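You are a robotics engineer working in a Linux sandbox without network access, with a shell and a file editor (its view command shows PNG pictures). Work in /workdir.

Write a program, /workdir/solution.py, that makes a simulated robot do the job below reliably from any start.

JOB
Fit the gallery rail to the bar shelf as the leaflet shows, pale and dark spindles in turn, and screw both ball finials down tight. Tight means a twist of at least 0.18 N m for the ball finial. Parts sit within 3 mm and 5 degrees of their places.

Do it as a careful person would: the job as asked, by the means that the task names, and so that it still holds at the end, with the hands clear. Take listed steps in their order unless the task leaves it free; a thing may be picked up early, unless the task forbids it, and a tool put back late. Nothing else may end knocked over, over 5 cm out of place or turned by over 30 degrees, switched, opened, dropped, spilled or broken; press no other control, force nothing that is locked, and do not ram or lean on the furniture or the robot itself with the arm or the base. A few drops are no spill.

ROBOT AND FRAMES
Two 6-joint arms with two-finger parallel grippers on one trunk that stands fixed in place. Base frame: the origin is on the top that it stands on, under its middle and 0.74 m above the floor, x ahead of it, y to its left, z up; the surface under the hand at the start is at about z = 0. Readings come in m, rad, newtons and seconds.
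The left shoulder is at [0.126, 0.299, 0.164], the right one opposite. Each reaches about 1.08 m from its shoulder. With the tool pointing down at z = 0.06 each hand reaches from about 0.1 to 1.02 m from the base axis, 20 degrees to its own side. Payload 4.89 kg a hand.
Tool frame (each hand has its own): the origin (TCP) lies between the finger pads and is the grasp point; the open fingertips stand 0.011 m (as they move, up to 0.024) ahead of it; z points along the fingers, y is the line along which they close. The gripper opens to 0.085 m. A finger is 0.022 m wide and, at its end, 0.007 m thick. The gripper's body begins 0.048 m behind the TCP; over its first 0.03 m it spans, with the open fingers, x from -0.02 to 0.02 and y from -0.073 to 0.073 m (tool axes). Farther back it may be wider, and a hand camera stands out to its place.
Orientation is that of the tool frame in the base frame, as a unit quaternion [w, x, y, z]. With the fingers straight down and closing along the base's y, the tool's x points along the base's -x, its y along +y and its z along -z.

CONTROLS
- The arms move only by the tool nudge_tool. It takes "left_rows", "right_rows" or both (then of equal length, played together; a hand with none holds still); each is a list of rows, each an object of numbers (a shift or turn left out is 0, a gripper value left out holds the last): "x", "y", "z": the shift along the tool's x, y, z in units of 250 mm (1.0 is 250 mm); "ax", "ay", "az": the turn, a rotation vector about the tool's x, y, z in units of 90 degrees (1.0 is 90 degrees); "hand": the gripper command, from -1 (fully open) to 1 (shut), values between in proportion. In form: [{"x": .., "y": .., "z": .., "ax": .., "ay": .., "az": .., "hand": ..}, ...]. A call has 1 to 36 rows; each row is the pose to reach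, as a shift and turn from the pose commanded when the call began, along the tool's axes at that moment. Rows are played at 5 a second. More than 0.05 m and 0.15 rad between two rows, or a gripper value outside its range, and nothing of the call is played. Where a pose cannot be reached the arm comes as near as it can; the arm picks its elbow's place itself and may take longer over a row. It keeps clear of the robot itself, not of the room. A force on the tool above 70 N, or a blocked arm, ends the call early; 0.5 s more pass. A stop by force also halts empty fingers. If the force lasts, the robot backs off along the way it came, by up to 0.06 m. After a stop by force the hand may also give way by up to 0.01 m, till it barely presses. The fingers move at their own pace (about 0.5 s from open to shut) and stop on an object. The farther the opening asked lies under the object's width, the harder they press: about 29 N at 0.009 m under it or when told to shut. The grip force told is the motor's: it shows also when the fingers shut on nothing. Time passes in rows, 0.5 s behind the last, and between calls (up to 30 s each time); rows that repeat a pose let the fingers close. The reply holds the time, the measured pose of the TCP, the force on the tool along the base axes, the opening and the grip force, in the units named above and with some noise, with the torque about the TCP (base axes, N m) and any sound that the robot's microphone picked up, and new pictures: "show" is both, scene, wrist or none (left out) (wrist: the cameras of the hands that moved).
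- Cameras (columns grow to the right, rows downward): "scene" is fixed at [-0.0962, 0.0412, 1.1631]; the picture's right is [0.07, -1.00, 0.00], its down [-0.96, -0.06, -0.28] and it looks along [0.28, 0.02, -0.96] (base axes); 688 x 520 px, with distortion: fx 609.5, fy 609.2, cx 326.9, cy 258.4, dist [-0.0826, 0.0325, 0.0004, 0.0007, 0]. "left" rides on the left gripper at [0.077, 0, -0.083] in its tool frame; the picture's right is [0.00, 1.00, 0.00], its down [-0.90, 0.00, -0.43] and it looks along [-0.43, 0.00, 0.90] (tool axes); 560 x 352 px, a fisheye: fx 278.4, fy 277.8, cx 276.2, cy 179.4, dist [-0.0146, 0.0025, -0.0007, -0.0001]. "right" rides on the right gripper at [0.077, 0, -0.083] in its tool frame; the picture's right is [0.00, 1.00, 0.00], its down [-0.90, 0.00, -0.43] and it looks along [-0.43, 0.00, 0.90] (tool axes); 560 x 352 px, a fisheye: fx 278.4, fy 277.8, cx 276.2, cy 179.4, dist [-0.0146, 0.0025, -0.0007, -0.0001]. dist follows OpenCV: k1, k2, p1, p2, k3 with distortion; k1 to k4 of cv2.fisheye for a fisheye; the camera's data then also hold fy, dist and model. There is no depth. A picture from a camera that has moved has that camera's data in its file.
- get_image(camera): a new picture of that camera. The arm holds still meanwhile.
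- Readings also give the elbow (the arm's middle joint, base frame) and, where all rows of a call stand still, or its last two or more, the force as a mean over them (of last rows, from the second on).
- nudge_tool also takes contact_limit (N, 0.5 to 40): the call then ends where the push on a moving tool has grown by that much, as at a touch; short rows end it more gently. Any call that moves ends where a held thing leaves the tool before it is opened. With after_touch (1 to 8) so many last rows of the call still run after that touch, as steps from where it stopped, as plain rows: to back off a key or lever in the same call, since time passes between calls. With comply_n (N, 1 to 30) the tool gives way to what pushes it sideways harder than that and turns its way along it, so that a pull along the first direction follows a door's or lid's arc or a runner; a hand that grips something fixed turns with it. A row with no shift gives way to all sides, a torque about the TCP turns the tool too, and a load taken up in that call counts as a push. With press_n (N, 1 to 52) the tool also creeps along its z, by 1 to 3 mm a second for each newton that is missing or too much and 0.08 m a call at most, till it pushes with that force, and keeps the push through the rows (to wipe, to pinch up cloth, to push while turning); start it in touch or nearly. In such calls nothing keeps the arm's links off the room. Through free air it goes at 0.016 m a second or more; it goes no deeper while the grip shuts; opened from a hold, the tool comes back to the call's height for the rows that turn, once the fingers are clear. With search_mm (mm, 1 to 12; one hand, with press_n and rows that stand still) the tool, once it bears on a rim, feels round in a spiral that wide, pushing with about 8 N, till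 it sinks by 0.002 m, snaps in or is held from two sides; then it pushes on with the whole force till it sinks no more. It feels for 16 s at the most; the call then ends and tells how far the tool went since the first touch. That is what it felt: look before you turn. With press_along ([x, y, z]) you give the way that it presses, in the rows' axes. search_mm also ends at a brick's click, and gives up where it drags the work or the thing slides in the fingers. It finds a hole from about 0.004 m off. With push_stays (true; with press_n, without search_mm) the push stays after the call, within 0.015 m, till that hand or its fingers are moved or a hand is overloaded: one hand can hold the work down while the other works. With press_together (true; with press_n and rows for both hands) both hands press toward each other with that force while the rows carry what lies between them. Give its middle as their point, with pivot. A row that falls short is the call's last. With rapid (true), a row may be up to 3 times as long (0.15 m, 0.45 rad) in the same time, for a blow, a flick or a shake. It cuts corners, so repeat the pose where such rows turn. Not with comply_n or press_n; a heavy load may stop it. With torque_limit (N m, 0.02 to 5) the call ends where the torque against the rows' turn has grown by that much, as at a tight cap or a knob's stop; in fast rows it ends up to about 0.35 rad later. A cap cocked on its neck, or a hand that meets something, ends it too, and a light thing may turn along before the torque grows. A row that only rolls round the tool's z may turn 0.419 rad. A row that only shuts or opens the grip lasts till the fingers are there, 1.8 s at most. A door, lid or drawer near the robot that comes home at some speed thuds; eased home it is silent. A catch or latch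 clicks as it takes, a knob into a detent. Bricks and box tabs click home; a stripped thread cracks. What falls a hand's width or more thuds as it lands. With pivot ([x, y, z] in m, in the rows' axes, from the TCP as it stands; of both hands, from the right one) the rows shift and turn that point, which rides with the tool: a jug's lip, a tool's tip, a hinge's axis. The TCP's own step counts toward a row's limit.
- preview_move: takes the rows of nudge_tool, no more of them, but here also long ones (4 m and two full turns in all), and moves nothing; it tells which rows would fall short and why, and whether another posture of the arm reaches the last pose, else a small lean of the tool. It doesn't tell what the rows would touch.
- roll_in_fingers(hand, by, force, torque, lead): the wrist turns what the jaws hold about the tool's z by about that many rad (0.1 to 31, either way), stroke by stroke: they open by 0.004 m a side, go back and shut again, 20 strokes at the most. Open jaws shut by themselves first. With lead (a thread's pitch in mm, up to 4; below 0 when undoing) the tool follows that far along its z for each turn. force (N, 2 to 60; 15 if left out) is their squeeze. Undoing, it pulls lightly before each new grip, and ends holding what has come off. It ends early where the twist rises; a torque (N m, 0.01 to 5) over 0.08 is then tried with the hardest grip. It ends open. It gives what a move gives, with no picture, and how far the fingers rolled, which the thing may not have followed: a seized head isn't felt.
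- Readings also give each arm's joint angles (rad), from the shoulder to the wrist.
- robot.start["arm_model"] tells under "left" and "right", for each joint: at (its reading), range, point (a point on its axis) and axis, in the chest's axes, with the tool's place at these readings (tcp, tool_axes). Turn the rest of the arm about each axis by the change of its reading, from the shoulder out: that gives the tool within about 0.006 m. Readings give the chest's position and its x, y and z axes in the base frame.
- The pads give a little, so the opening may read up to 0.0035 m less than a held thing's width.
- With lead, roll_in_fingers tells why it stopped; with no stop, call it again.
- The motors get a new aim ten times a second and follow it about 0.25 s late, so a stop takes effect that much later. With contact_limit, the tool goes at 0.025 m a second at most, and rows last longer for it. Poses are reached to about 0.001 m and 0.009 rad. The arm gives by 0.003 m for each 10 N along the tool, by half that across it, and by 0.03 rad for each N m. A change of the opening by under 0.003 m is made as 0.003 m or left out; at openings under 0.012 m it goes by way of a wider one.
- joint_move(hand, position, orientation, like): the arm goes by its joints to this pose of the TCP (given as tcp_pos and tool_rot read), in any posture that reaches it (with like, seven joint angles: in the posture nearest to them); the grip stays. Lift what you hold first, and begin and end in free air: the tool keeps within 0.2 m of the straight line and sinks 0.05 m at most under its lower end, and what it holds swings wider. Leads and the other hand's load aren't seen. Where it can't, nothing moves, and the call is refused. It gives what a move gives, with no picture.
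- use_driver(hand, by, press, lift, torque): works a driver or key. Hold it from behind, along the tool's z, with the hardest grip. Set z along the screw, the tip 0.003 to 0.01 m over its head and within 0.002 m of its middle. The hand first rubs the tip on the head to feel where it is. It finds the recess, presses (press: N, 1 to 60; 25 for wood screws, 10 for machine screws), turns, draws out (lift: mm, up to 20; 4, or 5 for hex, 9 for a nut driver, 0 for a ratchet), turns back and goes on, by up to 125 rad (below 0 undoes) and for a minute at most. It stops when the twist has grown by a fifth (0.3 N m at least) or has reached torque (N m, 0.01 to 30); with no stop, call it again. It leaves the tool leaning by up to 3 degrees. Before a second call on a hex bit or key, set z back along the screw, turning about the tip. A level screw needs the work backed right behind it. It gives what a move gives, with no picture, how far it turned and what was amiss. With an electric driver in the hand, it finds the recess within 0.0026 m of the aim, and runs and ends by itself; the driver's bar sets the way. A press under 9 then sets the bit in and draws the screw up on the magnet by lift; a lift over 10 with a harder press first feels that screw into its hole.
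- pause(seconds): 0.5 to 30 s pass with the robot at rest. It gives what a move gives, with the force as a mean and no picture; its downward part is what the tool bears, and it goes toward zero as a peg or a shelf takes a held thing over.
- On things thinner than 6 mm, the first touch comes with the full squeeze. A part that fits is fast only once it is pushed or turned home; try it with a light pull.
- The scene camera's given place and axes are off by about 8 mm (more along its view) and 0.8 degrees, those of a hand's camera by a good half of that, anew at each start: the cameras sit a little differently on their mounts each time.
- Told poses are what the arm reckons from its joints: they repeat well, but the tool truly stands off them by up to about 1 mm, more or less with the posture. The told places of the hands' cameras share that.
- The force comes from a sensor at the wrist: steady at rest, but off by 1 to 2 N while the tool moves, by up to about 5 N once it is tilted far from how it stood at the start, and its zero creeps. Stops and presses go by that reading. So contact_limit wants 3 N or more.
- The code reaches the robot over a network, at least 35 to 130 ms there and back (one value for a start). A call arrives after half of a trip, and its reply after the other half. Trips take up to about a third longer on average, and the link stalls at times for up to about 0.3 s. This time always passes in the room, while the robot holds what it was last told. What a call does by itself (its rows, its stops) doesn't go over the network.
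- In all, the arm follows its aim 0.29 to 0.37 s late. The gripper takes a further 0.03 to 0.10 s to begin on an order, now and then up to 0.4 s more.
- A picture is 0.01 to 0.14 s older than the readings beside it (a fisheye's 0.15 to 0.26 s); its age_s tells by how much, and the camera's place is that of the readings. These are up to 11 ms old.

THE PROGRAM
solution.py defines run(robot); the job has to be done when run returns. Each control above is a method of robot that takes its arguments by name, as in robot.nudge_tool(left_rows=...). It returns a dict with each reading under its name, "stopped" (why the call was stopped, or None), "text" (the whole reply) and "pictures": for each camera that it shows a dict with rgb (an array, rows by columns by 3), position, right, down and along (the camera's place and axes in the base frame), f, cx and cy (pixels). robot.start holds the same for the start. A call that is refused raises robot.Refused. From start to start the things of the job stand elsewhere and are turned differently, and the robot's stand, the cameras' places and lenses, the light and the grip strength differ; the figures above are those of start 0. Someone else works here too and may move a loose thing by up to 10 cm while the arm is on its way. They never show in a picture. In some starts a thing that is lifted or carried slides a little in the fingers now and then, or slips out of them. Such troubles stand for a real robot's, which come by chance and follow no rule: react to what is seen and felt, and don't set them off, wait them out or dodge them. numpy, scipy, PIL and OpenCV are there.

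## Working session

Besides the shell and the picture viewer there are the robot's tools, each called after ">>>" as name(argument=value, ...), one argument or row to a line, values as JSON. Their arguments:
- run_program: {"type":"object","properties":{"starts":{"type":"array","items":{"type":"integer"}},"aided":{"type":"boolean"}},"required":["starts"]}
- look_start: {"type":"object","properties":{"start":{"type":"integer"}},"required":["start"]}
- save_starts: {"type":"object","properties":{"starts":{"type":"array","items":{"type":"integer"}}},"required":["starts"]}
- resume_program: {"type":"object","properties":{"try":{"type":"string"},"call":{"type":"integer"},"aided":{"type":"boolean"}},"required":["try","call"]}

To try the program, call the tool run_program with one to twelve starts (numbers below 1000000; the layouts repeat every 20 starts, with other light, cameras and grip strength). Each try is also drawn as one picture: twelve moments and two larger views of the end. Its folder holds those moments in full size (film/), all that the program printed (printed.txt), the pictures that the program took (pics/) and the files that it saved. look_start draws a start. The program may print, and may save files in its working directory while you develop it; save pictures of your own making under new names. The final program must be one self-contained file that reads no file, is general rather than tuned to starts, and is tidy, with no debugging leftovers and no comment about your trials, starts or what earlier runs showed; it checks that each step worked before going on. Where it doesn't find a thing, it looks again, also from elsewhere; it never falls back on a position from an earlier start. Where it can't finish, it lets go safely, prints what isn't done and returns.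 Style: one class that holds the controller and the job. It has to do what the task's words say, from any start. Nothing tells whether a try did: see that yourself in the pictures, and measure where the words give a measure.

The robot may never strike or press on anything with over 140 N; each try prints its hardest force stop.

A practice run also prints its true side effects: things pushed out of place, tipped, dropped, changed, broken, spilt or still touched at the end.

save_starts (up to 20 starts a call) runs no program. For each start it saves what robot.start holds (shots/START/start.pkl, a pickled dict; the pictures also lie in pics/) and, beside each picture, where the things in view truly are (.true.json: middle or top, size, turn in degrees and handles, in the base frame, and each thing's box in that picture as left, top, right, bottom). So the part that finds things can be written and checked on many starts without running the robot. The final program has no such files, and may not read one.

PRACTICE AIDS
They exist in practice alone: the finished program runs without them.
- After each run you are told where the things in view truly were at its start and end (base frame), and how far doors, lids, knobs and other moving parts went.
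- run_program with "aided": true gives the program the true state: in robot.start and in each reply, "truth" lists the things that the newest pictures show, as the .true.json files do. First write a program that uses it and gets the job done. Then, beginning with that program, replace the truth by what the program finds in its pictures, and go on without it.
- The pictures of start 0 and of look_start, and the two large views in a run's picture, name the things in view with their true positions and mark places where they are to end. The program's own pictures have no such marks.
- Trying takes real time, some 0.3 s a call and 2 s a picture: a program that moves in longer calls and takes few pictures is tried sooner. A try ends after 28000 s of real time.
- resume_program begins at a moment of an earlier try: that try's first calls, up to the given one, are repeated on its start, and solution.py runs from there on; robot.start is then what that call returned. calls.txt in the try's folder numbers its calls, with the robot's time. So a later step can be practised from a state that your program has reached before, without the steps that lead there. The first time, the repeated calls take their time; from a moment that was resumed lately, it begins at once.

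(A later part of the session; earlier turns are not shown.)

```bash
cd /workdir && cat src/30_shelf.py src/40_find.py
```

```text
    # ------------------------------------------------------------ the shelf

    @staticmethod
    def on_shelf(shelf, along, across=0.0, up=0.0):
        """A point given from the middle hole: along the row, across it toward the shelf's body, and up."""
        return shelf.place + np.stack(np.broadcast_arrays(along, across, up), -1) @ shelf.axes.T

    def shelf_body(self):
        return part_at(SHELF, self.on_shelf(self.shelf, 0, SHELF.half[1] - HOLE_INSET, -SHELF.half[2]), self.shelf.axes)

    def seated(self, seat):
        return part_at(seat.kind, self.on_shelf(self.shelf, seat.along, 0, seat.up), self.shelf.axes)

    def spot_shelf(self, view):
        """The shelf is the row of seven holes that has a broad field of the same wood on one side."""
        best = None
        spots = dark_spots(view, level_grid((0.0, 0.5), (-0.32, 0.42), SHELF_TOP, 0.001), 0.008)
        for (middle, along), side in product(rows_of_holes(spots, 7), (1, -1)):
            shelf = Item(place=middle, axes=frame(Z, side * along))
            wood = np.median(patches(view, self.on_shelf(shelf, (np.arange(6) - 2.5) * PITCH))[0], 0)
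            field, seen = patches(view, self.on_shelf(shelf, *np.mgrid[-0.17:0.171:0.02, 0.02:0.121:0.02]))
            alike = np.mean(np.abs(np.log((field[seen] + 10) / (wood + 10))).max(-1) < 0.25)
            if alike > (best[0] if best else 0.7):
                best = (alike, shelf)

    def calibrate(self, hand, views, shelf):
        """Fits the camera's mount and the shelf's pose together to the holes in these views; tells how well they fit."""
        rim = np.tile(ring(1, 16), (7, 1))
        holes = np.repeat((np.arange(7) - 3) * PITCH, 16)[:, None] * X
        offset, axes = self.told_mount[hand]

        def mount(p):
            return offset + p[:3], axes @ turn(p[3:6])

        def outline(p, view):
            turned = turn(p[9] * Z) @ shelf.axes
            points = shelf.place + p[6:9] + (holes + (HOLE_RADIUS + p[10]) * rim) @ turned.T
            return self.mount_view(view, mount(p)), points, rim @ turned.T, 1.0

        spread = np.array([0.004] * 3 + [0.01] * 3 + [0.01, 0.01, 0.001, 0.03, 0.0005])
        # The holes are first paired by their middles, which works from farther off than their rims do.
        pairs = []
        for view in views:
            grid = self.on_shelf(shelf, *np.mgrid[-0.15:0.15:0.001, -0.025:0.025:0.001])
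            spots = dark_spots(self.mount_view(view, self.told_mount[hand]), grid, 0.008)
            number = np.round((spots - shelf.place) @ shelf.axes[:, 0] / PITCH).astype(int)
            pairs.append((np.clip(number + 3, 0, 6), project(view, spots)))

        def misses(scaled):
            outlines = (outline(scaled * spread, view) for view in views)
            return np.concatenate([(project(view, points.reshape(7, -1, 3).mean(1))[numbers] - pixels).ravel()
                                   for (view, points, *_), (numbers, pixels) in zip(outlines, pairs)] + [scaled])

        rough = least_squares(misses, np.zeros(len(spread)), loss='soft_l1').x * spread
        p, share = fit_outline(views, outline, spread, (2, 1.5, 1.5), darker_inside, rough)
        self.mount[hand] = mount(p)
        shelf.place, shelf.axes = shelf.place + p[6:9], turn(p[9] * Z) @ shelf.axes
        between = self.on_shelf(shelf, *np.mgrid[-0.15:0.151:0.01, 0.015:0.061:0.015])
        colours = [rgb[seen] for rgb, seen in (patches(self.mount_view(view), between) for view in views)]
        self.wood[hand] = np.median(np.vstack(colours), 0)
        self.note('calibrated', hand, share, p * 1000, shelf.place)
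        return share

    def get_to_know_shelf(self, hand):
        """Finds the empty shelf, and learns from it where this hand's camera sits and how it sees the wood."""
        s = SIDE[hand]
        for x, y in ((0.24, 0.05), (0.3, 0.12), (0.2, -0.03), (0.36, 0.03)):
            views = self.look(hand, np.array([x - 0.03, y, SHELF_TOP]), np.array([x, y, 0.42]), [X, -X])
            shelf = views and self.spot_shelf(views[0])
            if shelf:
                for eye, down in (([0.03, 0, 0.21], X), ([0.06, -0.08 * s, 0.21], s * Y),
                                  ([0.14, 0, 0.2], -X), ([0.04, 0.1 * s, 0.21], -s * Y)):
                    views += self.look(hand, shelf.place, shelf.place + eye, [down])
                if len(views) > 3 and self.calibrate(hand, views, shelf) > 0.85:
                    self.shelf, self.shelf_level[hand] = shelf, shelf.place[2]
                    return
        raise Setback('the shelf was not found')

    def capped(self):
        return any(seat.filled for seat in self.seats if seat.kind is RAIL)

    def fit_shelf(self, views, guess, hidden_by=()):
        """Measures the shelf anew by its top's edges and the row of holes, from a guess. Tells whether they fit."""
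        long, short = np.arange(-0.18, 0.181, 0.008), np.arange(-0.01, 0.121, 0.005)
        edges = [(long, -HOLE_INSET, Y), (long, 2 * SHELF.half[1] - HOLE_INSET, -Y),
                 (-SHELF.half[0], short, X), (SHELF.half[0], short, -X)]
        edges = [(np.column_stack(np.broadcast_arrays(along, across, 0)), inward) for along, across, inward in edges]
        rim = np.tile(ring(1, 16), (7, 1))
        holes = np.repeat(np.arange(-3, 4) * PITCH, 16)[:, None] * X + (HOLE_RADIUS - 0.0003) * rim
        points = np.vstack([line for line, _ in edges] + [holes + RAIL_TOP * self.capped() * Z])
        toward_wood = np.vstack([np.tile(inward, (len(line), 1)) for line, inward in edges] + [rim])
        level = np.append(guess.place[:2], self.shelf_level[views[0].hand])

        def placed(p):
            return Item(place=level + np.append(p[:2], 0), axes=turn(p[2] * Z) @ guess.axes)

        before, self.shelf = self.shelf, placed(np.zeros(3))
        weights, at = {}, self.on_shelf(self.shelf, *points.T)
        for view in views:
            # Where a side of the shelf shows as a narrow strip, its lower edge would be taken for the upper one.
            sight = unit(at - view.eye)
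            side = (sight * (toward_wood @ guess.axes.T)).sum(1) * 2 * SHELF.half[2] / np.linalg.norm(at - view.eye, axis=1)
            weights[view] = (side < 0) | (side * view.focus[0] > 12) | (np.arange(len(at)) >= len(at) - len(holes))
            for part in self.known()[1:] + list(hidden_by):
                top = part.middle[2] + lowest(part.kind, -part.axes)
                weights[view] &= (inside_part(part, view.eye, sight) < -0.003) | (at[:, 2] > top - 0.002)

        def outline(p, view):
            return view, self.on_shelf(placed(p), *points.T), toward_wood @ placed(p).axes.T, weights[view]

        p, share = fit_outline(views, outline, np.array([0.005, 0.005, 0.03]), (6, 3, 1.5, 1.5), darker_inside)
        self.shelf = placed(p) if share > 0.65 else before
        self.note('shelf', round(share, 2), (placed(p).place - before.place) * 1000, round(p[2] / DEG, 2))
        return share > 0.65

    def spot_moved_shelf(self, views):
        """The shelf's rough pose by its outline alone, turned as little as may be from how it stood."""
        body = self.shelf_body()
        grid = level_grid((-0.25, 0.25), (-0.35, 0.35), 0, 0.003) + body.middle + SHELF.half[2] * Z
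        yaws = turn_of(body.axes)[2] + np.arange(-40, 41, 1.5) * DEG
        _, place, axes = best_patch(self.agreed(views, 'wood', grid)[0], grid, outlined(SHELF.half), yaws)
        return Item(place=place - (SHELF.half[1] - HOLE_INSET) * axes[:, 1], axes=axes)

    def measure_shelf(self, hand, along=0.0):
        """Pictures the shelf from over its body, so that what stands on it shows against the bench behind."""
        for across, up in ((0.1, 0.2), (0.05, 0.32), (0.14, 0.28)):
            views = self.look(hand, self.on_shelf(self.shelf, along, 0, 0.03),
                              self.on_shelf(self.shelf, along / 2, across, up), [X, -X])
            if views and (self.fit_shelf(views, self.shelf) or self.fit_shelf(views, self.spot_moved_shelf(views))):
                return views
        raise Setback('the shelf could not be measured')

    def match_at(self, seat, views):
        """How well the pictures show a seat's part in its seat. A finial may still stand proud: that is noted."""
        part, matches = self.seated(seat), {}
        for proud in np.arange(-0.002, 0.0081, 0.001) if seat.kind is FINIAL else (0,):
            raised = part_at(part.kind, part.middle + proud * Z, part.axes)
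            matches[proud] = match(raised, [evidence(view, raised, 0.006, 0.001, self.known(seat)) for view in views])
        seat.proud = max(matches, key=matches.get)
        return matches[seat.proud]

    def check_seats(self, hand, seat):
        """Looks whether this seat holds its part, and whether the spindles that could be knocked out are still there."""
        views = self.measure_shelf(hand, seat.along)
        for other in self.seats:
            if other is seat or (other.filled and not self.capped() and other.kind in (PALE, DARK)):
                found = self.match_at(other, views)
                self.note('  seat', other.kind.name, round(other.along, 3), round(found, 2), other.proud)
                if found < (0.4 if other is seat else 0.1):
                    closer = self.look_round(hand, self.seated(other).middle, 0.18, 3, other)
                    found = self.match_at(other, closer + views) - 0.2
                    self.note('  closer', round(found + 0.2, 2))
                other.filled = found > 0.1
                other.done = other.filled and (other.done or other.kind is not FINIAL)

    # ------------------------------------------------------------ finding the parts

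    @staticmethod
    def agreed(views, material, grid, known=(), blur=0.0):
        """How much the views together show a material at these points, and how many of them see each point."""
        total, count = np.zeros((2,) + grid.shape[:-1])
        for view in views:
            pixels, share = project(view, grid), view.shares[material]
            if blur:
                share = cv2.GaussianBlur(share, (0, 0), blur * view.focus[0] / view.eye[2])
            seen = sample(view.free, pixels) > 0.99
            for part in known:
                if part.kind.material == material:
                    seen[seen] = inside_part(part, view.eye, unit(grid[seen] - view.eye)) < -0.002
            total, count = total + sample(share, pixels) * seen, count + seen
        return total / np.maximum(count, 1), count

    def detect_turned(self, kind, views, centre, radius, count):
        """Adds up to so many turned parts of a kind, within a square round a point, to the loose parts; tells if any."""
        grid = np.stack([level_grid((-radius, radius), (-radius, radius), z, 0.004)
                         for z in (0.01, 0.022, 0.035, 0.048, 0.06)]) + centre * [1, 1, 0]
        share, seen = self.agreed(views, kind.material, grid, self.known(), 0.003)
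        narrow = [cv2.morphologyEx(layer, cv2.MORPH_TOPHAT, np.ones((11, 11))) for layer in share]
        score = narrow * seen / (seen + 0.3) * (seen >= 2)
        level, score = score.argmax(0), cv2.GaussianBlur(score.max(0), (0, 0), 1)
        peaks = np.argwhere((score > 0.35) & (score == cv2.dilate(score, np.ones((7, 7)))))
        peaks = [grid[level[i, j], i, j] for i, j in sorted(peaks, key=lambda at: -score[tuple(at)])]
        solids = [self.leaflet] + self.mast + list(self.bases.values())
        tries, wanted = count + 8, count
        for near in peaks:
            taken = solids + [solid_of(part) for part in self.known() if part.kind is kind]
            if count and tries and all(distance_to(solid, near) > 0.006 for solid in taken):
                tries -= 1
                count -= self.take_in(self.fit_turned(kind, near, views))
        return count < wanted

    def detect_rail(self, views, centre, radius):
        best = []
        for z in (0.02, 0.045, 0.115):
            grid = level_grid((-radius - 0.15, radius + 0.15), (-radius - 0.15, radius + 0.15), z, 0.004) + centre * [1, 1, 0]
            wood = self.agreed(views, 'wood', grid, self.known())[0]
            best.append(best_patch(wood, grid, outlined(RAIL.half), np.arange(0, 180, 2.5) * DEG))
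        score, place, axes = max(best, key=lambda patch: patch[0])
        if score > 0.25:
            guesses = [part_at(RAIL, place + up * Z, axes @ turn(roll * DEG * X))
                       for roll in (-45, 0, 45, 90) for up in (-0.012, -0.006, 0, 0.008)]
            self.take_in(fit_part(guesses, views, self.known()))

    def fit_turned(self, kind, near, views):
        fits = [fit_part(guesses(kind, near), views, self.known()) for guesses in (standing, any_way_round)]
        return max(fits, key=lambda part: part.match * self.rests(part))

    def rests(self, part):
        """Whether a part is at a height at which something could bear it."""
        bottom = part.middle[2] - lowest(part.kind, part.axes)
        over_shelf = distance_to(solid_of(self.shelf_body()), part.middle * [1, 1, 0]) < 0.01
        return -0.006 < bottom < (0.028 if not over_shelf else 0.13 if part.kind is RAIL else 0.045)

    def take_in(self, part):
        """Accepts a fitted part as a loose one, if it matches the pictures and rests on something."""
        good = part.match > 0.47 and self.rests(part)
        self.note('  found' if good else '  rejected', self.describe(part))
        if good:
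            self.loose.append(part)
        return good

    def missing(self, kind):
        return (sum(seat.kind is kind and not seat.filled for seat in self.seats)
                - sum(part.kind is kind for part in self.loose + [self.load[hand] for hand in SIDE if self.load[hand]]))

    def survey(self, hand, centre, radius, eyes, earlier=()):
        """Pictures a stretch of the bench and finds afresh what lies in it. Returns the pictures."""
        centre = np.append(centre, 0.02)
        views = [*earlier, *(view for eye in eyes for view in self.look(hand, centre, np.array(eye), [X, -X]))]
        if len(views) < 2:
            return views
        self.loose = [part for part in self.loose if np.abs(part.middle - centre)[:2].max() > radius - 0.03]
        if self.missing(RAIL):
            self.detect_rail(views, centre, radius)
        for kind in (PALE, POST, FINIAL, DARK):
            # Each part that is found makes those behind it easier to tell apart.
            while self.missing(kind) and self.detect_turned(kind, views, centre, radius, self.missing(kind)):
                continue
        self.map_clutter(views, centre, radius)
        return views

    def find_leaflet(self, hand):
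        """The leaflet stands like a roof on the bench: its front board leans back from where the paper begins."""
        def front_edge(along, back):
            paper = (np.abs(along) < 0.21) & (back > 0) & (back < 0.03)
            return 2.0 * paper - ((np.abs(along) < 0.228) & (np.abs(back) < 0.03))

        grid = level_grid((0.3, 0.65), (-0.7, 0.1), 0, 0.004)
        for eye in ([0.3, -0.18, 0.42], [0.33, -0.08, 0.45]):
            views = self.look(hand, np.array([0.43, -0.27, 0]), np.array(eye), [X, -X])
            score, place, axes = best_patch(self.agreed(views, 'grey', grid)[0], grid, front_edge,
                                            np.arange(-120, -59, 1.5) * DEG)
            self.note('leaflet', score, place, turn_of(axes)[2] / DEG)
            if score > 0.4:
                leaning = axes @ turn(-LEAFLET_LEAN * X)
                self.leaflet = box(place + leaning @ [0, 0.08, 0.143], leaning, [0.44, 0.172, 0.3])
                return

    def map_clutter(self, views, centre, radius):
        """Notes points on the low things that the fingers should keep off: boards, rests and the duster."""
        points = [self.clutter.data[np.abs(self.clutter.data - centre)[:, :2].max(1) > radius]]
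        for material, z in (('grey', 0.006), ('cloth', 0.006), ('cloth', 0.014), ('cloth', 0.022), ('cloth', 0.03)):
            grid = level_grid((-radius, radius), (-radius, radius), z, 0.004) + centre * [1, 1, 0]
            share = self.agreed(views, material, grid)[0]
            points.append(grid[cv2.morphologyEx(np.uint8(share > 0.7), cv2.MORPH_OPEN, np.ones((3, 3))) > 0])
        self.clutter = cKDTree(np.vstack(points))

    def find(self, kind):
        """The loose parts of a kind; the bench is searched, stretch by stretch, if none is known."""
        for _ in range(len(STRETCHES) + 1):
            parts = [part for part in self.loose if part.kind is kind]
            if parts:
                return parts
            self.survey(*STRETCHES[self.stretch])
            self.stretch = (self.stretch + 1) % len(STRETCHES)
        raise Setback(f'no loose {kind.name} was found')

    def inspect(self, hand, part):
        """Measures a loose part from close by, as it lies now."""
        kind = part.kind
        views = self.look_round(hand, part.middle, 0.22 if kind is RAIL else 0.15, 3, part)
        self.loose.remove(part)
        if len(views) > 1:
            fresh = fit_part([part], views, self.known())
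            if kind is not RAIL and (fresh.match < 0.6 or tilt_of(fresh.axes) > 0):
                fresh = max(fresh, self.fit_turned(kind, part.middle, views), key=lambda fit: fit.match)
            if self.take_in(fresh):
                self.map_clutter(views, fresh.middle, 0.07)
                return fresh
        self.look_near(hand, part.middle)
        raise Setback(f'the {kind.name} was not where it had been')

    def look_near(self, hand, place, earlier=()):
        """Surveys the bench round a place."""
        x, y, s = *place[:2], SIDE[hand]
        eyes = [(x, y, 0.33), (x + 0.1, y + 0.1 * s, 0.3), (x - 0.06, y + 0.12 * s, 0.3)]
        self.survey(hand, (x, y), 0.18, eyes, earlier)
```

```bash
cd /workdir && cat src/50_move.py
```

```text
    # ------------------------------------------------------------ planning a part's move

    def way_in(self, hand, options, opening, but, rise=None):
        """The handiest clear way straight in to one of these (part's pose, hold): from so far above, or to pick it."""
        ways = []
        for part, hold in options:
            place, axes = tool_for(part, hold)
            if axes[2, 2] < -0.47:
                top = 0 if rise else max(part.middle[2] + lowest(part.kind, -part.axes) + 0.022, 0.07)
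                back = rise * Z if rise else -0.03 * axes[:, 2] + Z * max(top - place[2] + 0.006 * axes[2, 2], 0)
                ways.append(Item(part=part, hold=hold, place=place, axes=axes, back=back, opening=opening))
        if not ways:
            return None
        places, axes, backs = (np.array([getattr(way, name) for way in ways]) for name in ('place', 'axes', 'back'))
        lines, reached = self.postures(hand, places[:, None] + backs[:, None] * np.array([[1], [0.5], [0.2], [0]]), axes[:, None])
        rooms = np.full(len(ways), -1.0)
        rooms[reached.all(1)] = self.clearance(hand, np.vstack([lines[:0, 0], *lines[reached.all(1)]]), opening, but).reshape(-1, 4).min(1)
        balls = np.vstack(hand_balls(opening))
        for way, line, room in zip(ways, lines, rooms):
            way.above, way.cost = line[0], np.inf
            if room > 0:
                gaps = self.clutter.query(way.place + balls[:, :3] @ way.axes.T, distance_upper_bound=0.05)[0] - balls[:, 3]
                failed = sum(np.linalg.norm(place - way.place) < 0.012 and abs(axes[:, 1] @ way.axes[:, 1]) > 0.93
                             and axes[:, 2] @ way.axes[:, 2] > 0.98 for place, axes in self.blocked)
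                way.cost = (slant_cost(way.axes) + 0.4 * max(way.axes[2, 0], 0) + 2 * abs(way.axes[2, 1])
                            + max(1 - room / 0.01, 0) + 250 * max(0.005 - gaps.min(), 0) + 3 * failed
                            + 2 * max(line[-1, 2] - 2.2, 0) + 0.04 * self.effort(hand, way.above))
        best = min(ways, key=lambda way: way.cost)
        return best if best.cost < np.inf else None

    def way_to(self, hand, hold, goals, seat=None):
        """The way in to one of these poses for a part that is held so: in its seat, or on the bench."""
        options = [(spun, hold) for goal in goals for spun in spins_of(goal)]
        return self.way_in(hand, options, hold.kind.width + 0.01, seat, hold.kind.rise if seat else 0.07)

    def ways_to_take(self, hand, part, leans):
        """The best way to pick a part with each of these leans, the handiest first."""
        shape, ways = graspable(part), []
        for lean in np.array(sorted({sign * lean for lean in leans for sign in (-1, 1)})) * DEG:
            steep = [spun for spun in spins_of(shape) if spun.axes[2] @ [np.sin(lean), 0, np.cos(lean)] > 0.47]
            found = []
            # Where room is short, the fingers open less, and take the part nearer their tips.
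            for spare, shallow, penalty in ((0.018, 0, 0), (0.01, 0, 0.3), (0.01, 0.5, 0.8)):
                if not found or found[0].cost > 1 + slant_cost(found[0].axes):
                    options = [(spun, pinched(spun, lean, shallow)) for spun in steep]
                    way = self.way_in(hand, options, shape.kind.width + spare, part)
                    if way:
                        way.cost += penalty
                        found.append(way)
            ways += sorted(found, key=lambda way: way.cost)[:1]
        return sorted(ways, key=lambda way: way.cost)

    def best_move(self, hand, takes, goal, seat=None):
        """The best of these ways to take a part that lets the hand bring it to a pose, or None."""
        best = None
        for take in takes:
            onward = (best is None or take.cost < best.cost) and self.way_to(hand, take.hold, [goal], seat)
            if onward and (best is None or take.cost + onward.cost < best.cost):
                best = Item(hand=hand, take=take, goal=goal, seat=seat, cost=take.cost + onward.cost)
        return best

    def free_spots(self, kind, but=None):
        """A few places on the bench ahead of the shelf, best first, with room for a part and the hand."""
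        if kind.name == RAIL.name:
            spots, reach = level_grid((0.4, 0.57), (0.15, 0.38), 0.01, 0.02), np.arange(-0.2, 0.21, 0.02)
        else:
            spots, reach = level_grid((0.32, 0.53), (-0.1, 0.25), 0.01, 0.02), np.zeros(1)
        spots = spots.reshape(-1, 3)
        points = spots[:, None] + reach[:, None] * Y
        room = np.min([distance_to(solid, points) for solid in self.obstacles(but)]
                      + [self.clutter.query(points)[0] + 0.01], (0, 2))
        merit = np.minimum(room, 0.12) - 0.1 * np.linalg.norm(spots - OPEN_BENCH, axis=1)
        chosen = []
        for i in np.argsort(-merit):
            if len(chosen) < 3 and room[i] > 0.04 and all(np.linalg.norm(spots[i] - spot) > 0.05 for spot in chosen):
                chosen.append(spots[i])
        return chosen

    def next_move(self, hands, part, seat, stops=2):
        """The first move of the best plan that takes a part to its seat, with at most so many stops on the bench.

        A post or finial goes on its stud only from standing, and the rail only from lying flat.
        """
        kind, shape = part.kind, graspable(part)
        level = shape.kind is kind and abs(part.axes[2, 1]) < 0.1 and part.axes[2, 2] > 0.985
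        leans = (0, 12, 25) if kind is RAIL or level else (0, 12, 25, 35, 45, 55, 70, 90, 110, 125, 140)
        takes = {hand: self.ways_to_take(hand, part, leans) for hand in hands}
        moves = []

        def consider(move, later=0.0):
            if move:
                move.cost += later + 0.3 * (move.hand != self.hand)
                moves.append(move)

        if level or kind in (PALE, DARK):
            for hand in hands:
                consider(self.best_move(hand, takes[hand], self.seated(seat), seat))
        for how in range(1, stops + 1):
            goals = [goal for spot in self.free_spots(kind, part) for goal in resting(shape.kind, spot, how)]
            for goal, hand in product(goals, hands):
                least = min((move.cost for move in moves), default=np.inf)
                if takes[hand] and least > takes[hand][0].cost + 1.7 * how + 0.5 * len(moves):
                    move = self.best_move(hand, takes[hand], goal)
                    if move and kind is RAIL:
                        consider(move, 1)
                    elif move and move.cost + how < least:
                        following = self.next_move(SIDE, goal, seat, how - 1)
                        consider(following and move, following and 1 + following.cost)
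        return min(moves, key=lambda move: move.cost, default=None)

    # ------------------------------------------------------------ picking and setting down

    def holds(self, hand):
        return self.load[hand] is not None and self.width(hand) > 0.005

    def keep_hold(self, hand):
        if not self.holds(hand):
            raise Setback('the part slipped from the fingers')

    def go_to(self, hand, way, opening=None):
        if not self.travel(hand, way.above, 2, opening):
            self.blocked.append((way.place, way.axes))
            return False
        return True

    def descend(self, hand, height, step, limit, **options):
        """Goes straight down, to this height or to a touch. Tells how far above that height it ended."""
        drop = self.pose(hand)[0][2] - height
        if drop > 0:
            self.shift(hand, np.linspace(0, -drop, int(drop / step) + 2)[1:, None] * Z, contact_limit=limit, **options)
        return self.pose(hand)[0][2] - height

    def rise(self, hand, by):
        return self.shift(hand, np.linspace(0, by, int(by / 0.012) + 2)[1:, None] * Z)

    def reach_in(self, hand, way):
        """Brings the open fingers round a part, and backs out again if they meet something."""
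        self.slide(hand, way.place, step=0.005, contact_limit=5)
        short = np.linalg.norm(self.pose(hand)[0] - way.place)
        if short > 0.0035:
            self.blocked.append((way.place, way.axes))
            self.slide(hand, way.place + way.back, step=0.012)
            raise Setback(f'the fingers stopped {short * 1000:.0f} mm short of the {way.part.kind.name}')
        if self.force(hand)[2] > 3:
            self.rise(hand, 0.001)

    def pick(self, hand, part, way):
        kind = way.part.kind
        if not self.go_to(hand, way, way.opening):
            raise Setback(f'the hand did not get to the {kind.name}')
        still = match(part, [evidence(self.shoot(hand), part, 0.006, 0.001, self.known(part))])
        self.note('  still', round(still, 2))
        if still < 0.2:
            self.loose.remove(part)
            self.look_near(hand, part.middle)
            raise Setback(f'the {kind.name} has been moved')
        self.reach_in(hand, way)
        self.grip(hand, 0.0)
        self.note('  gripped', self.width(hand), self.force(hand), (self.pose(hand)[0] - way.place) * 1000)
        if not -0.0045 < self.width(hand) - kind.width < 0.005:
            self.blocked.append((way.place, way.axes))
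            self.grip(hand, way.opening)
            self.slide(hand, way.place + way.back, step=0.012)
            raise Setback(f'the fingers did not close on the {kind.name}')
        hold = hold_of(way.part, *self.pose(hand))
        self.load[hand] = part_at(kind, hold.middle * [1, 0, 1], way.hold.axes)
        self.opening[hand] = self.width(hand)
        self.loose.remove(part)
        self.rise(hand, max(0.07 - part.middle[2] + lowest(part.kind, part.axes), 0.035))
        self.keep_hold(hand)

    def let_go(self, hand, rise):
        self.grip(hand, self.load[hand].kind.width + 0.01)
        self.load[hand] = None
        self.rise(hand, rise)

    def set_down(self, hand, goals):
        """Sets the held part on the bench in one of these poses. Tells whether there was a way to."""
        for _ in range(3):
            way = self.way_to(hand, self.load[hand], goals)
            if way and self.go_to(hand, way):
                self.keep_hold(hand)
                self.descend(hand, way.place[2] + 0.012, 0.005, 4)
                self.descend(hand, way.place[2] - 0.006, 0.002, 3)
                self.keep_hold(hand)
                self.note('  set down', (self.pose(hand)[0] - way.place) * 1000, self.force(hand))
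                part = carried(self.load[hand], *self.pose(hand))
                if part.kind is RAIL_ON_EDGE:
                    self.tip_over(hand, part)
                else:
                    self.let_go(hand, 0.07)
                    self.loose.append(part)
                return True
        return False

    def tip_over(self, hand, rail):
        """Lets go of the rail as it leans on its edge, so that it settles on its broad face."""
        self.grip(hand, rail.kind.width + 0.006)
        self.load[hand] = None
        place, axes = self.aim[hand]
        self.slide(hand, place - 0.03 * axes[:, 2], step=0.004)
        self.rise(hand, 0.05)
        along = unit(rail.axes[:, 0] * [1, 1, 0])
        self.loose.append(part_at(RAIL, np.append(rail.middle[:2], 0.007) + 0.007 * unit(rail.axes[:, 2] * [1, 1, 0]), frame(Z, along)))

    def put_aside(self, hand):
        """Sets down what the hand holds, as gently as the grip allows."""
        kind = self.load[hand].kind
        for rest in (1, 2, 3):
            for spot in self.free_spots(kind):
                goals = resting(kind, spot, rest)
                if goals and self.set_down(hand, goals):
                    return
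        raise Setback(f'there is no room to set down the {kind.name}')

    def pushes(self, part):
        """Level shifts that would give a part more room without running it into anything, the best first."""
        solids = [solid for solid in self.obstacles(part) + self.mast + list(self.bases.values())
                  if solid.centre[2] + np.abs(solid.axes[2]) @ solid.half + solid.radius > part.middle[2]]
        shifts = np.vstack([ring(0.05, 24), ring(0.09, 24)])
        balls = balls_of(part)
        tracks = balls[:, :3] + (shifts[:, None] * np.linspace(0, 1, 7)[:, None])[:, :, None]
        room = np.min([distance_to(solid, tracks) for solid in solids] + [self.clutter.query(tracks)[0] + 0.01], (0, 3))
        merit = np.minimum(room[:, -1], 0.06) - 0.3 * np.linalg.norm(part.middle + shifts - OPEN_BENCH, axis=1)
        clear = room.min(1) > np.minimum(room[:, 0], balls[0, 3]) - 0.002
        return shifts[clear][np.argsort(-merit[clear])]

    def sweep_clear(self, part):
        """Pushes a part toward more room with the shut fingertips. Tells whether there was a way to."""
        balls = balls_of(part)
        leans = [np.zeros(3), *ring(20 * DEG, 8), *ring(40 * DEG, 8)]
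        for shift, hand in product(self.pushes(part), sorted(SIDE, key=lambda hand: hand != self.hand)):
            ahead, aside = unit(shift), unit(np.cross(Z, shift))
            offsets = balls[:, :3] - part.middle
            behind = (balls[:, 3] - offsets @ ahead)[np.abs(offsets @ aside) < 0.02].max() + 0.014
            options = []
            for lean, x, side in product(leans, (ahead, aside, -ahead, -aside), (-0.005, 0, 0.005)):
                axes = frame(turn(lean) @ -Z, x)
                tip = part.middle - behind * ahead + side * aside + 0.008 * np.linalg.norm(lean) * Z
                if axes[:, 2] @ ahead > -0.1:
                    options.append((part, hold_of(part, tip - (finger_reach(0) - 0.002) * axes[:, 2], axes)))
            way = self.way_in(hand, options, 0.0, part)
            stops = [part_at(part.kind, part.middle + share * shift, part.axes) for share in (0.5, 1)]
            if (way and way.cost < POOR_WAY and all(self.way_in(hand, [(stop, way.hold)], 0.0, part) for stop in stops)
                    and self.go_to(hand, way)):
                self.note('sweep', hand, shift * 1000, round(way.cost, 1), way.axes[:, 2] * 100)
                self.grip(hand, 0.0)
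                self.reach_in(hand, way)
                self.slide(hand, way.place + shift, step=0.003, contact_limit=4)
                part.middle = part.middle + (self.pose(hand)[0] - way.place) * [1, 1, 0]
                self.slide(hand, self.pose(hand)[0] + way.back, step=0.012)
                return True
        return False
```

```bash
cd /workdir && cat src/60_fit.py dev/dbg.py dev/job.py dev/sum.sh dev/ed.py
```

```text
    # ------------------------------------------------------------ fitting the parts

    def held(self, hand):
        return carried(self.load[hand], *self.pose(hand))

    def bring_over(self, hand, seat):
        """Carries the held part to above its seat, and measures the shelf from there."""
        for _ in range(5):
            way = self.way_to(hand, self.load[hand], [self.seated(seat)], seat)
            if way is None:
                break
            arrived = self.go_to(hand, way)
            self.keep_hold(hand)
            if arrived:
                view = self.shoot(hand)
                if self.fit_shelf([view], self.shelf, [self.held(hand)]):
                    return view
                self.measure_shelf(hand, seat.along)
        raise Setback(f'the {seat.kind.name} could not be brought to its seat')

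    def off_seat(self, hand, seat):
        """How far the held part's foot is from where it is to end."""
        part, goal = self.held(hand), self.seated(seat)
        return part.middle - goal.middle - lowest(seat.kind, goal.axes) * (part.axes[:, 2] - Z)

    def line_up(self, hand, seat, above, aside=np.zeros(3)):
        """Holds the part square and so far above its seat, as exactly as the arm's whole millimetres allow."""
        for _ in range(3):
            part, goal = self.held(hand), self.seated(seat)
            swing = np.cross(part.axes[:, 2], Z)
            if seat.kind is RAIL:
                swing = swing + np.cross(part.axes[:, 0], goal.axes[:, 0]) * np.sign(part.axes[:, 0] @ goal.axes[:, 0]) * Z
            swing = np.round(swing / (0.5 * DEG)) * 0.5 * DEG * (np.abs(swing).max() > (0.3 if seat.kind is RAIL else 1.2) * DEG)
            place, axes = self.pose(hand)
            foot = part.middle - lowest(seat.kind, goal.axes) * part.axes[:, 2]
            shift = np.round(above * Z + aside - self.off_seat(hand, seat) + (foot - place) - turn(swing) @ (foot - place), 3)
            if not swing.any() and not shift[:2].any() and abs(shift[2]) < 0.002:
                break
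            place, axes = self.aim[hand]
            poses = self.straight(hand, place + shift, turn(swing) @ axes, 0.01)
            self.play(hand, poses + poses[-1:])
            self.keep_hold(hand)
        self.note('  lined up', (self.off_seat(hand, seat) - aside) * 1000, round(tilt_of(self.held(hand).axes) / DEG, 1))

    def sink(self, hand, seat, left, step, limit, **options):
        """Lowers the held part till so much is left to its seat, or till it meets something. Tells what is left."""
        self.descend(hand, self.pose(hand)[0][2] - self.off_seat(hand, seat)[2] + left, step, limit, **options)
        self.keep_hold(hand)
        self.note('  sank', self.off_seat(hand, seat) * 1000, self.force(hand))
        return self.off_seat(hand, seat)[2]

    def feel_in(self, hand, seat, force, radius):
        """Feels round for the opening with the held part pressed down. Tells what is left to its seat."""
        down = self.aim[hand][1].T @ -Z
        self.play(hand, [self.aim[hand]] * 5, press_n=force, search_mm=radius, press_along=list(map(float, down)))
        self.keep_hold(hand)
        self.note('  felt', self.off_seat(hand, seat) * 1000, self.force(hand), self.said())
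        return self.off_seat(hand, seat)[2]

    def seat_spindle(self, hand, seat):
        """Touches the shelf beside the hole, then tries the likeliest points one by one till the tenon goes in.

        A spindle can only have slid or swung between the pads, so the search is long that way and narrow across.
        """
        self.line_up(hand, seat, 0.032, 0.012 * self.shelf.axes[:, 1])
        left = self.sink(hand, seat, 0.003, 0.002, 3)
        if left < 0.0045:
            raise Setback('the spindle did not touch the shelf')
        self.load[hand].middle += (TENON - left) * self.pose(hand)[1][2]
        if left > TENON + 0.011:
            raise Setback('the spindle has slid to the tips of the fingers')
        self.line_up(hand, seat, TENON + 0.003)
        origin, axes = self.aim[hand]
        off = self.off_seat(hand, seat)
        holes, hops = (level_grid((-0.008, 0.0081), (-0.008, 0.0081), 0, step).reshape(-1, 3) for step in (0.0004, 0.001))
        across, along = holes @ axes[:, 1], holes @ np.cross(axes[:, 1], Z)
        belief = (1 + (across / 0.0012) ** 2) ** -2.5 / (1 + (along / 0.0012) ** 2)
        catches = 0.85 * soft(0.0008 - np.linalg.norm((hops + off)[:, None, :2] - holes[:, :2], axis=-1), 0.0004)
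        dip = TENON - 0.0007
        for _ in range(30):
            best = np.argmax(catches @ belief)
            belief *= 1 - catches[best]
            over, down = origin + hops[best], origin + hops[best] - np.round(off[2] - TENON + 0.003, 3) * Z
            places = [np.append(self.aim[hand][0][:2], origin[2]), over, over, (over + down) / 2, down, down]
            self.play(hand, [(place, axes) for place in places])
            self.aim[hand] = (down, axes)
            self.keep_hold(hand)
            self.note('  hop', (hops[best] + off)[:2] * 1000, self.off_seat(hand, seat) * 1000, self.force(hand))
            left = self.off_seat(hand, seat)[2]
            if left < dip:
                self.aim[hand] = self.pose(hand)
                if self.sink(hand, seat, -0.002, 0.0015, 8) < 0.005:
                    return
                dip = max(left - 0.0002, TENON - 0.0016)
        raise Setback('the spindle did not find its hole')

    def seat_post(self, hand, seat):
        """The post may catch on the stud's tip, and again where the thread ends."""
        self.line_up(hand, seat, 0.107)
        left = self.sink(hand, seat, 0.062, 0.003, 4)
        for radius in (4, 2, 7, 2):
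            if left > 0.066:
                self.feel_in(hand, seat, 10, radius if left > 0.079 else 2)
                left = self.sink(hand, seat, 0.062, 0.002, 6)
        for _ in range(3):
            if 0.003 < left < 0.066:
                left = self.sink(hand, seat, -0.001, 0.004, 10, comply_n=2)
        if left > 0.03:
            raise Setback('the post did not go over its stud')

    def seat_finial(self, hand, seat):
        """Sets the finial on the stud's tip, where it sinks till its thread meets the stud's."""
        self.line_up(hand, seat, 0.028)
        left = self.sink(hand, seat, 0.002, 0.002, 3)
        for radius in (3, 6):
            if left > 0.008:
                before, left = left, self.feel_in(hand, seat, 8, radius)
                if before - left > 0.003:
                    return
        if not 0.003 < left < 0.0095:
            raise Setback('the finial did not go onto its stud')

    def measure_held_rail(self, hand, view):
        """Measures how the rail sits in the fingers by the holes that the camera sees."""
        rail, rim = self.held(hand), np.tile(ring(1, 16), (9, 1))
        holes = np.repeat(np.arange(-4, 5) * PITCH, 16)[:, None] * X + RAIL.half[2] * Z

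        def moved(p):
            return part_at(RAIL, rail.middle + rail.axes @ p[:3], rail.axes @ turn(np.append(0, p[3:5])))

        def outline(p, view, wider=0.0):
            part = moved(p)
            return view, part.middle + (holes + (HOLE_RADIUS + p[5] + wider) * rim) @ part.axes.T, rim @ part.axes.T, 1.0

        def contrast(p):
            (inner, _), (outer, seen) = (patches(view, outline(p, view, wider)[1]) for wider in (-0.001, 0.0015))
            return np.sum(seen * np.clip((outer - inner)[:, 0] / (outer[:, 0] + 10), -0.2, 0.3))

        guesses = [np.array([along, 0, up, pitch * DEG, 0, 0]) for along, up, pitch in
                   product(np.arange(-0.012, 0.0121, 0.0015), (-0.005, -0.0025, 0, 0.002), np.arange(-9, 9.1, 1.5))]
        spread = np.array([0.01, 0.001, 0.003, 0.1, 0.02, 0.0004])
        p, share = fit_outline([view], outline, spread, (5, 3, 2, 2), darker_inside, max(guesses, key=contrast))
        self.note('  rail in hand', p * [1000, 1000, 1000, 1 / DEG, 1 / DEG, 1000], round(share, 2))
        if share < 0.35:
            raise Setback('the rail could not be measured in the fingers')
        self.load[hand] = hold_of(moved(p), view.place, view.tool)

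    def seat_rail(self, hand, seat, view):
        """The rail goes over the studs first, and then over the seven tenons at once."""
        self.measure_held_rail(hand, view)
        for _ in range(4):
            self.line_up(hand, seat, 0.04)
            left = self.sink(hand, seat, -0.001, 0.002, 5)
            for _ in range(3):
                if left > 0.003:
                    left = self.feel_in(hand, seat, 10, 2)
                    self.measure_held_rail(hand, self.shoot(hand))
                    left = self.off_seat(hand, seat)[2]
            if left < 0.003:
                return
            self.rise(hand, 0.04 - left)
            view = self.shoot(hand)
            self.fit_shelf([view], self.shelf, [self.held(hand)])
            self.measure_held_rail(hand, view)
        raise Setback('the rail did not go over the spindles')

    def tighten(self, seat):
        """Takes the ball from straight above and turns it down its thread till it is tight."""
        ball = self.seated(seat)
        ball.middle += max(seat.proud, 0) * Z
        hold = pinched(ball, 0.0)
        ways = {hand: self.way_in(hand, [(spun, hold) for spun in spins_of(ball)], FINIAL.width + 0.016, seat) for hand in SIDE}
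        hand = min(SIDE, key=lambda hand: ways[hand].cost + 0.3 * (hand != self.hand) if ways[hand] else np.inf)
        way = ways[hand]
        if not way or not self.go_to(hand, way, way.opening):
            raise Setback('no hand got to the finial')
        if not self.fit_shelf([self.shoot(hand)], self.shelf):
            self.measure_shelf(hand, seat.along)
            raise Setback('the shelf has been moved')
        self.shift(hand, [np.round(self.seated(seat).middle - self.pose(hand)[0], 3) * [1, 1, 0]] * 2)
        if self.descend(hand, way.place[2], 0.005, 5) > 0.003:
            raise Setback('the fingers did not get round the finial')
        stops = 0
        # A weak grip may slip on the ball before the twist has reached the first of these.
        for twist in [TIGHT] * 5 + [JUST_TIGHT] * 2:
            stops = stops + 1 if 'torque asked for' in self.roll(hand, 0.5 if stops else 2, twist) else 0
            if stops == 2 or self.pose(hand)[0][2] < way.place[2] - seat.proud - 0.003:
                break
        self.rise(hand, 0.05)
        self.check_seats(hand, seat)
        if stops < 2 or seat.proud > 0.0025:
            raise Setback('the finial did not come down tight')
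        seat.done = seat.filled

    def roll(self, hand, turns, twist):
        """Turns the finial on by so many turns at the most. Returns why it stopped."""
        stopped = self.call('roll_in_fingers', hand=hand, by=2 * np.pi * turns, lead=1.0, torque=twist)['stopped']
        self.aim[hand] = self.pose(hand)
        self.note('  rolled', self.pose(hand)[0] * 1000, self.said())
        return stopped or ''

    # ------------------------------------------------------------ the job

    def move_on(self, seat):
        """Makes one move with a part toward its seat."""
        part = min(self.find(seat.kind), key=lambda part: (
            -round(part.axes[2, 2], 1) - 2 * (part is self.set_aside), np.linalg.norm(part.middle - self.seated(seat).middle)))
        move = self.next_move(SIDE, part, seat)
        hand = move.hand if move else 'left' if part.middle[1] < 0.05 else 'right'
        part = self.inspect(hand, part)
        move = self.next_move([hand], part, seat) or self.next_move([OTHER[hand]], part, seat)
        if (move is None or move.take.cost > POOR_WAY) and self.sweep_clear(part):
            return
        if move is None:
            raise Setback(f'no way was found to take the {seat.kind.name}')
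        hand = move.hand
        self.note('move', hand, self.describe_move(move))
        self.pick(hand, part, move.take)
        if move.seat is None:
            if not self.set_down(hand, [move.goal]):
                raise Setback(f'the {seat.kind.name} could not be set down')
            self.set_aside = self.loose[-1]
            return
        view = self.bring_over(hand, seat)
        if seat.kind is RAIL:
            self.seat_rail(hand, seat, view)
        else:
            {POST: self.seat_post, FINIAL: self.seat_finial}.get(seat.kind, self.seat_spindle)(hand, seat)
        self.let_go(hand, 0.05)
        seat.filled = True
        self.check_seats(hand, seat)
        if not seat.filled:
            self.look_near(hand, self.seated(seat).middle)

    def get_clear(self, hand):
        """Raises the hand, and sets down what it still holds."""
        if self.load[hand] and not self.holds(hand):
            self.let_go(hand, 0.0)
        height = self.pose(hand)[0][2]
        if height < 0.22:
            self.rise(hand, min(0.22 - height, 0.12))
        if self.holds(hand):
            self.put_aside(hand)
        self.load[hand] = None

    def recover(self, seat):
        """After a setback: gets the hand clear and empty, and looks where a part that slipped has got to."""
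        hand, count = self.hand, len(self.loose)
        part = self.load[hand] and self.held(hand)
        self.get_clear(hand)
        if part and len(self.loose) == count:
            self.check_seats(hand, seat)
            if not seat.filled:
                self.look_near(hand, part.middle)

    def get_ready(self):
        self.raise_arms()
        self.get_to_know_shelf('left')
        self.find_leaflet('left')
        self.survey(*STRETCHES[0])
        self.get_to_know_shelf('right')
        views = self.survey(*STRETCHES[1])
        spindles = [part for part in self.loose if part.kind in (PALE, DARK)]
        if spindles and (self.missing(PALE) or self.missing(DARK) or any(tilt_of(part.axes) for part in spindles)):
            self.look_near('right', np.mean([part.middle for part in spindles], 0), views)
        self.unseen, self.stretch = [], 2
        # The right end comes first: a finial on the left one is in the way of the left arm's shoulder.
        for seat in self.seats:
            seat.along *= np.sign(self.shelf.axes[1, 0])

    def work(self):
        """Takes the first step that is not done, again and again, till all are done or one has had its tries."""
        trouble = None
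        while seat := next((seat for seat in self.seats if not seat.done), None):
            seat.tries += 1
            if seat.tries > 14:
                raise Setback(trouble or f'the {seat.kind.name} did not stay in its seat')
            self.note('STEP', seat.kind.name, round(seat.along, 3), seat.tries)
            try:
                if trouble:
                    self.recover(seat)
                trouble = None
                if not seat.filled:
                    self.move_on(seat)
                elif not seat.done:
                    self.tighten(seat)
            except Setback as setback:
                trouble = str(setback)
                self.note('SETBACK', trouble)

    def withdraw(self):
        """Leaves both hands empty and out of the way. What cannot be put aside is let down where it is."""
        try:
            self.get_clear(self.hand)
            self.park(self.hand)
        except Setback as setback:
            print(f'The hand stays over the bench: {setback}.')
            if self.holds(self.hand):
                self.descend(self.hand, 0.02, 0.005, 4)
                self.let_go(self.hand, 0.12)

    def do_job(self):
        try:
            self.get_ready()
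            self.work()
        except Setback as setback:
            left = ', '.join(seat.kind.name for seat in self.seats if not seat.done)
            print(f'Stopped: {setback}. Not done: {left}.')
        self.withdraw()


import pickle, time, traceback
np.set_printoptions(precision=1, suppress=True, linewidth=220)
RESUME = None
class Dev(GalleryRailFitter):
    def __init__(self, robot):
        self.logf = open('log.txt', 'w'); self.callf = open('allcalls.txt', 'w'); self.shots = []; self.ncall = 0; self.tag = ''; self.text = ''
        if RESUME:
            self.__dict__.update(pickle.load(open('/workdir/runs/' + RESUME, 'rb'))); self.robot = robot; self.state.update(robot.start)
        else:
            self.start0 = dict(robot.start); super().__init__(robot)
    def note(self, *a):
        if a[0] == '  rejected' and 'dark' in a[1] and float(a[1].split(' m')[1][:4]) < .4: return
        print('[%d %.0f #%d]' % (self.ncall, self.state['time_s'], len(self.shots)), *[round(float(x), 4) if isinstance(x, (float, np.floating)) else x for x in a], file=self.logf, flush=True)
        if a[0] == 'STEP': self.tag = a[1]; self.save()
    log = note
    def said(self):
        return [l[:110] for l in self.text.split('\n') if not l.startswith(('left_', 'right_', 'chest', 'time', 'stopped in')) and 'joints allow' not in l]
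    def truth_of(self, part):
        T = [t for t in self.state.get('truth') or [] if t['name'] == part.kind.name]
        if not T: return ''
        t = min(T, key=lambda t: np.linalg.norm(part.middle - t['centre']))
        return 'err%s tilt %s' % ((part.middle - t['centre']) * 1000, t.get('tilt'))
    def describe(self, p):
        return '%s %s t%.0f m%.2f %s' % (p.kind.name, p.middle * 1000, tilt_of(p.axes) / DEG, p.match, self.truth_of(p))
    def describe_hold(self, hand, seen):
        old = self.held(hand); tool = self.pose(hand)[1]; foot = lambda p: p.middle - p.axes[:, 2] * p.kind.length / 2
        d = foot(seen) - foot(old); y = tool[:, 1]
        return 'foot dx %.1f dy %.1f dz %.1f tilt %.1f %s' % (d @ np.cross(y, -Z) * 1000, d @ y * 1000, d[2] * 1000, tilt_of(seen.axes) / DEG, self.truth_of(seen))
    def describe_move(self, m):
        w = m.take
        return 'lean %.0f open %.0f cost %.1f/%.1f to %s %s t%.0f' % (np.arctan2(w.hold.axes[0, 2], -w.hold.axes[2, 2]) / DEG, w.opening * 1000, w.cost, m.cost, 'seat' if m.seat else 'bench', m.goal.middle * 1000, tilt_of(m.goal.axes) / DEG)
    def call(self, control, **k):
        self.ncall += 1
        r = super().call(control, **k); self.text = r['text']
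        h = k.get('hand') or k.get('camera') or ('left' if 'left_rows' in k else 'right')
        print(self.ncall, round(self.state['time_s'], 1), control, h, len(k.get(h + '_rows', [])), {a: b for a, b in k.items() if 'rows' not in a and a not in ('hand', 'camera')},
              np.array(self.state[h + '_tcp_pos']) * 1000, self.force(h), np.array(self.state[h + '_moment']) * 100, self.width(h), self.joints(h) / DEG, r.get('stopped'), [l for l in self.said() if 'joints allow' not in l and l != 'taken'], file=self.callf, flush=True)
        if r.get('stopped') and 'contact_limit' not in k and 'search_mm' not in k and control != 'roll_in_fingers' or 'left the tool' in str(r.get('stopped')): self.note('STOPPED', control, r['stopped'])
        for l in self.said():
            if 'out of reach' in l or 'sound' in l or 'heard' in l or 'thud' in l or 'crack' in l: self.note('NOTE', l)
        return r
    def travel(self, hand, posture, *a, **k):
        ok = super().travel(hand, posture, *a, **k)
        if not ok: self.note('NOT ARRIVED', hand, posture / DEG, self.joints(hand) / DEG, self.said())
        return ok
    def view_of(self, hand, picture, opening):
        self.shots.append(dict(picture, hand=hand, opening=opening, tag=self.tag, truth=self.state.get('truth'), call=self.ncall,
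                               mount=self.mount[hand], told=self.told_mount[hand], wood=self.wood.get(hand),
                               known=[(p.kind.name, p.middle, p.axes) for p in self.known()]))
        return super().view_of(hand, picture, opening)
    def save(self):
        pickle.dump(dict(start=self.start0, shots=self.shots), open('shots.pkl', 'wb'))
def run(robot):
    d = Dev(robot); t0 = time.time()
    try: experiment(d)
    except Exception: d.note(traceback.format_exc()); print('EXC')
    d.note('real', time.time() - t0); d.save()
def experiment(d):
    d.do_job()
    d.note('END', [(s.kind.name[0], s.tries, s.done) for s in d.seats if s.tries > 1 or not s.done])
#!/bin/bash
# sum.sh RUN -> setbacks per start
cd /workdir
for d in $(ls -d runs/$1_* | sort -t t -k3 -n); do echo "== ${d#runs/} $(grep ' END ' $d/log.txt | cut -c1-140)"; grep "SETBACK\|Traceback\|Error\|NOTE\|NOT ARR" $d/log.txt | sed 's/ #[0-9]*\]/]/; s/\(NOT ARRIVED [a-z]*\).*/\1/; s/^\[\([0-9]*\) [0-9]*\]/\1/' | cut -c1-${2:-120} | awk '{k=$0; sub(/^[0-9]* /,"",k); if(!(k in n)){o[++m]=k; f[k]=$1} n[k]++} END{for(i=1;i<=m;i++) print "  " f[o[i]], o[i], (n[o[i]]>1 ? "x" n[o[i]] : "")}'; done
import sys
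def sub(p,a,b,n=1):
    p='/workdir/src/'+p if '/' not in p else '/workdir/'+p
    s=open(p).read(); assert s.count(a)>=1,('missing',p,a); assert n==0 or s.count(a)==n,('count',s.count(a),a); open(p,'w').write(s.replace(a,b))
def between(p,a,b,new):
    p='/workdir/src/'+p if '/' not in p else '/workdir/'+p
    s=open(p).read(); i=s.index(a); j=s.index(b,i) if b else len(s); open(p,'w').write(s[:i]+new+s[j:])
```

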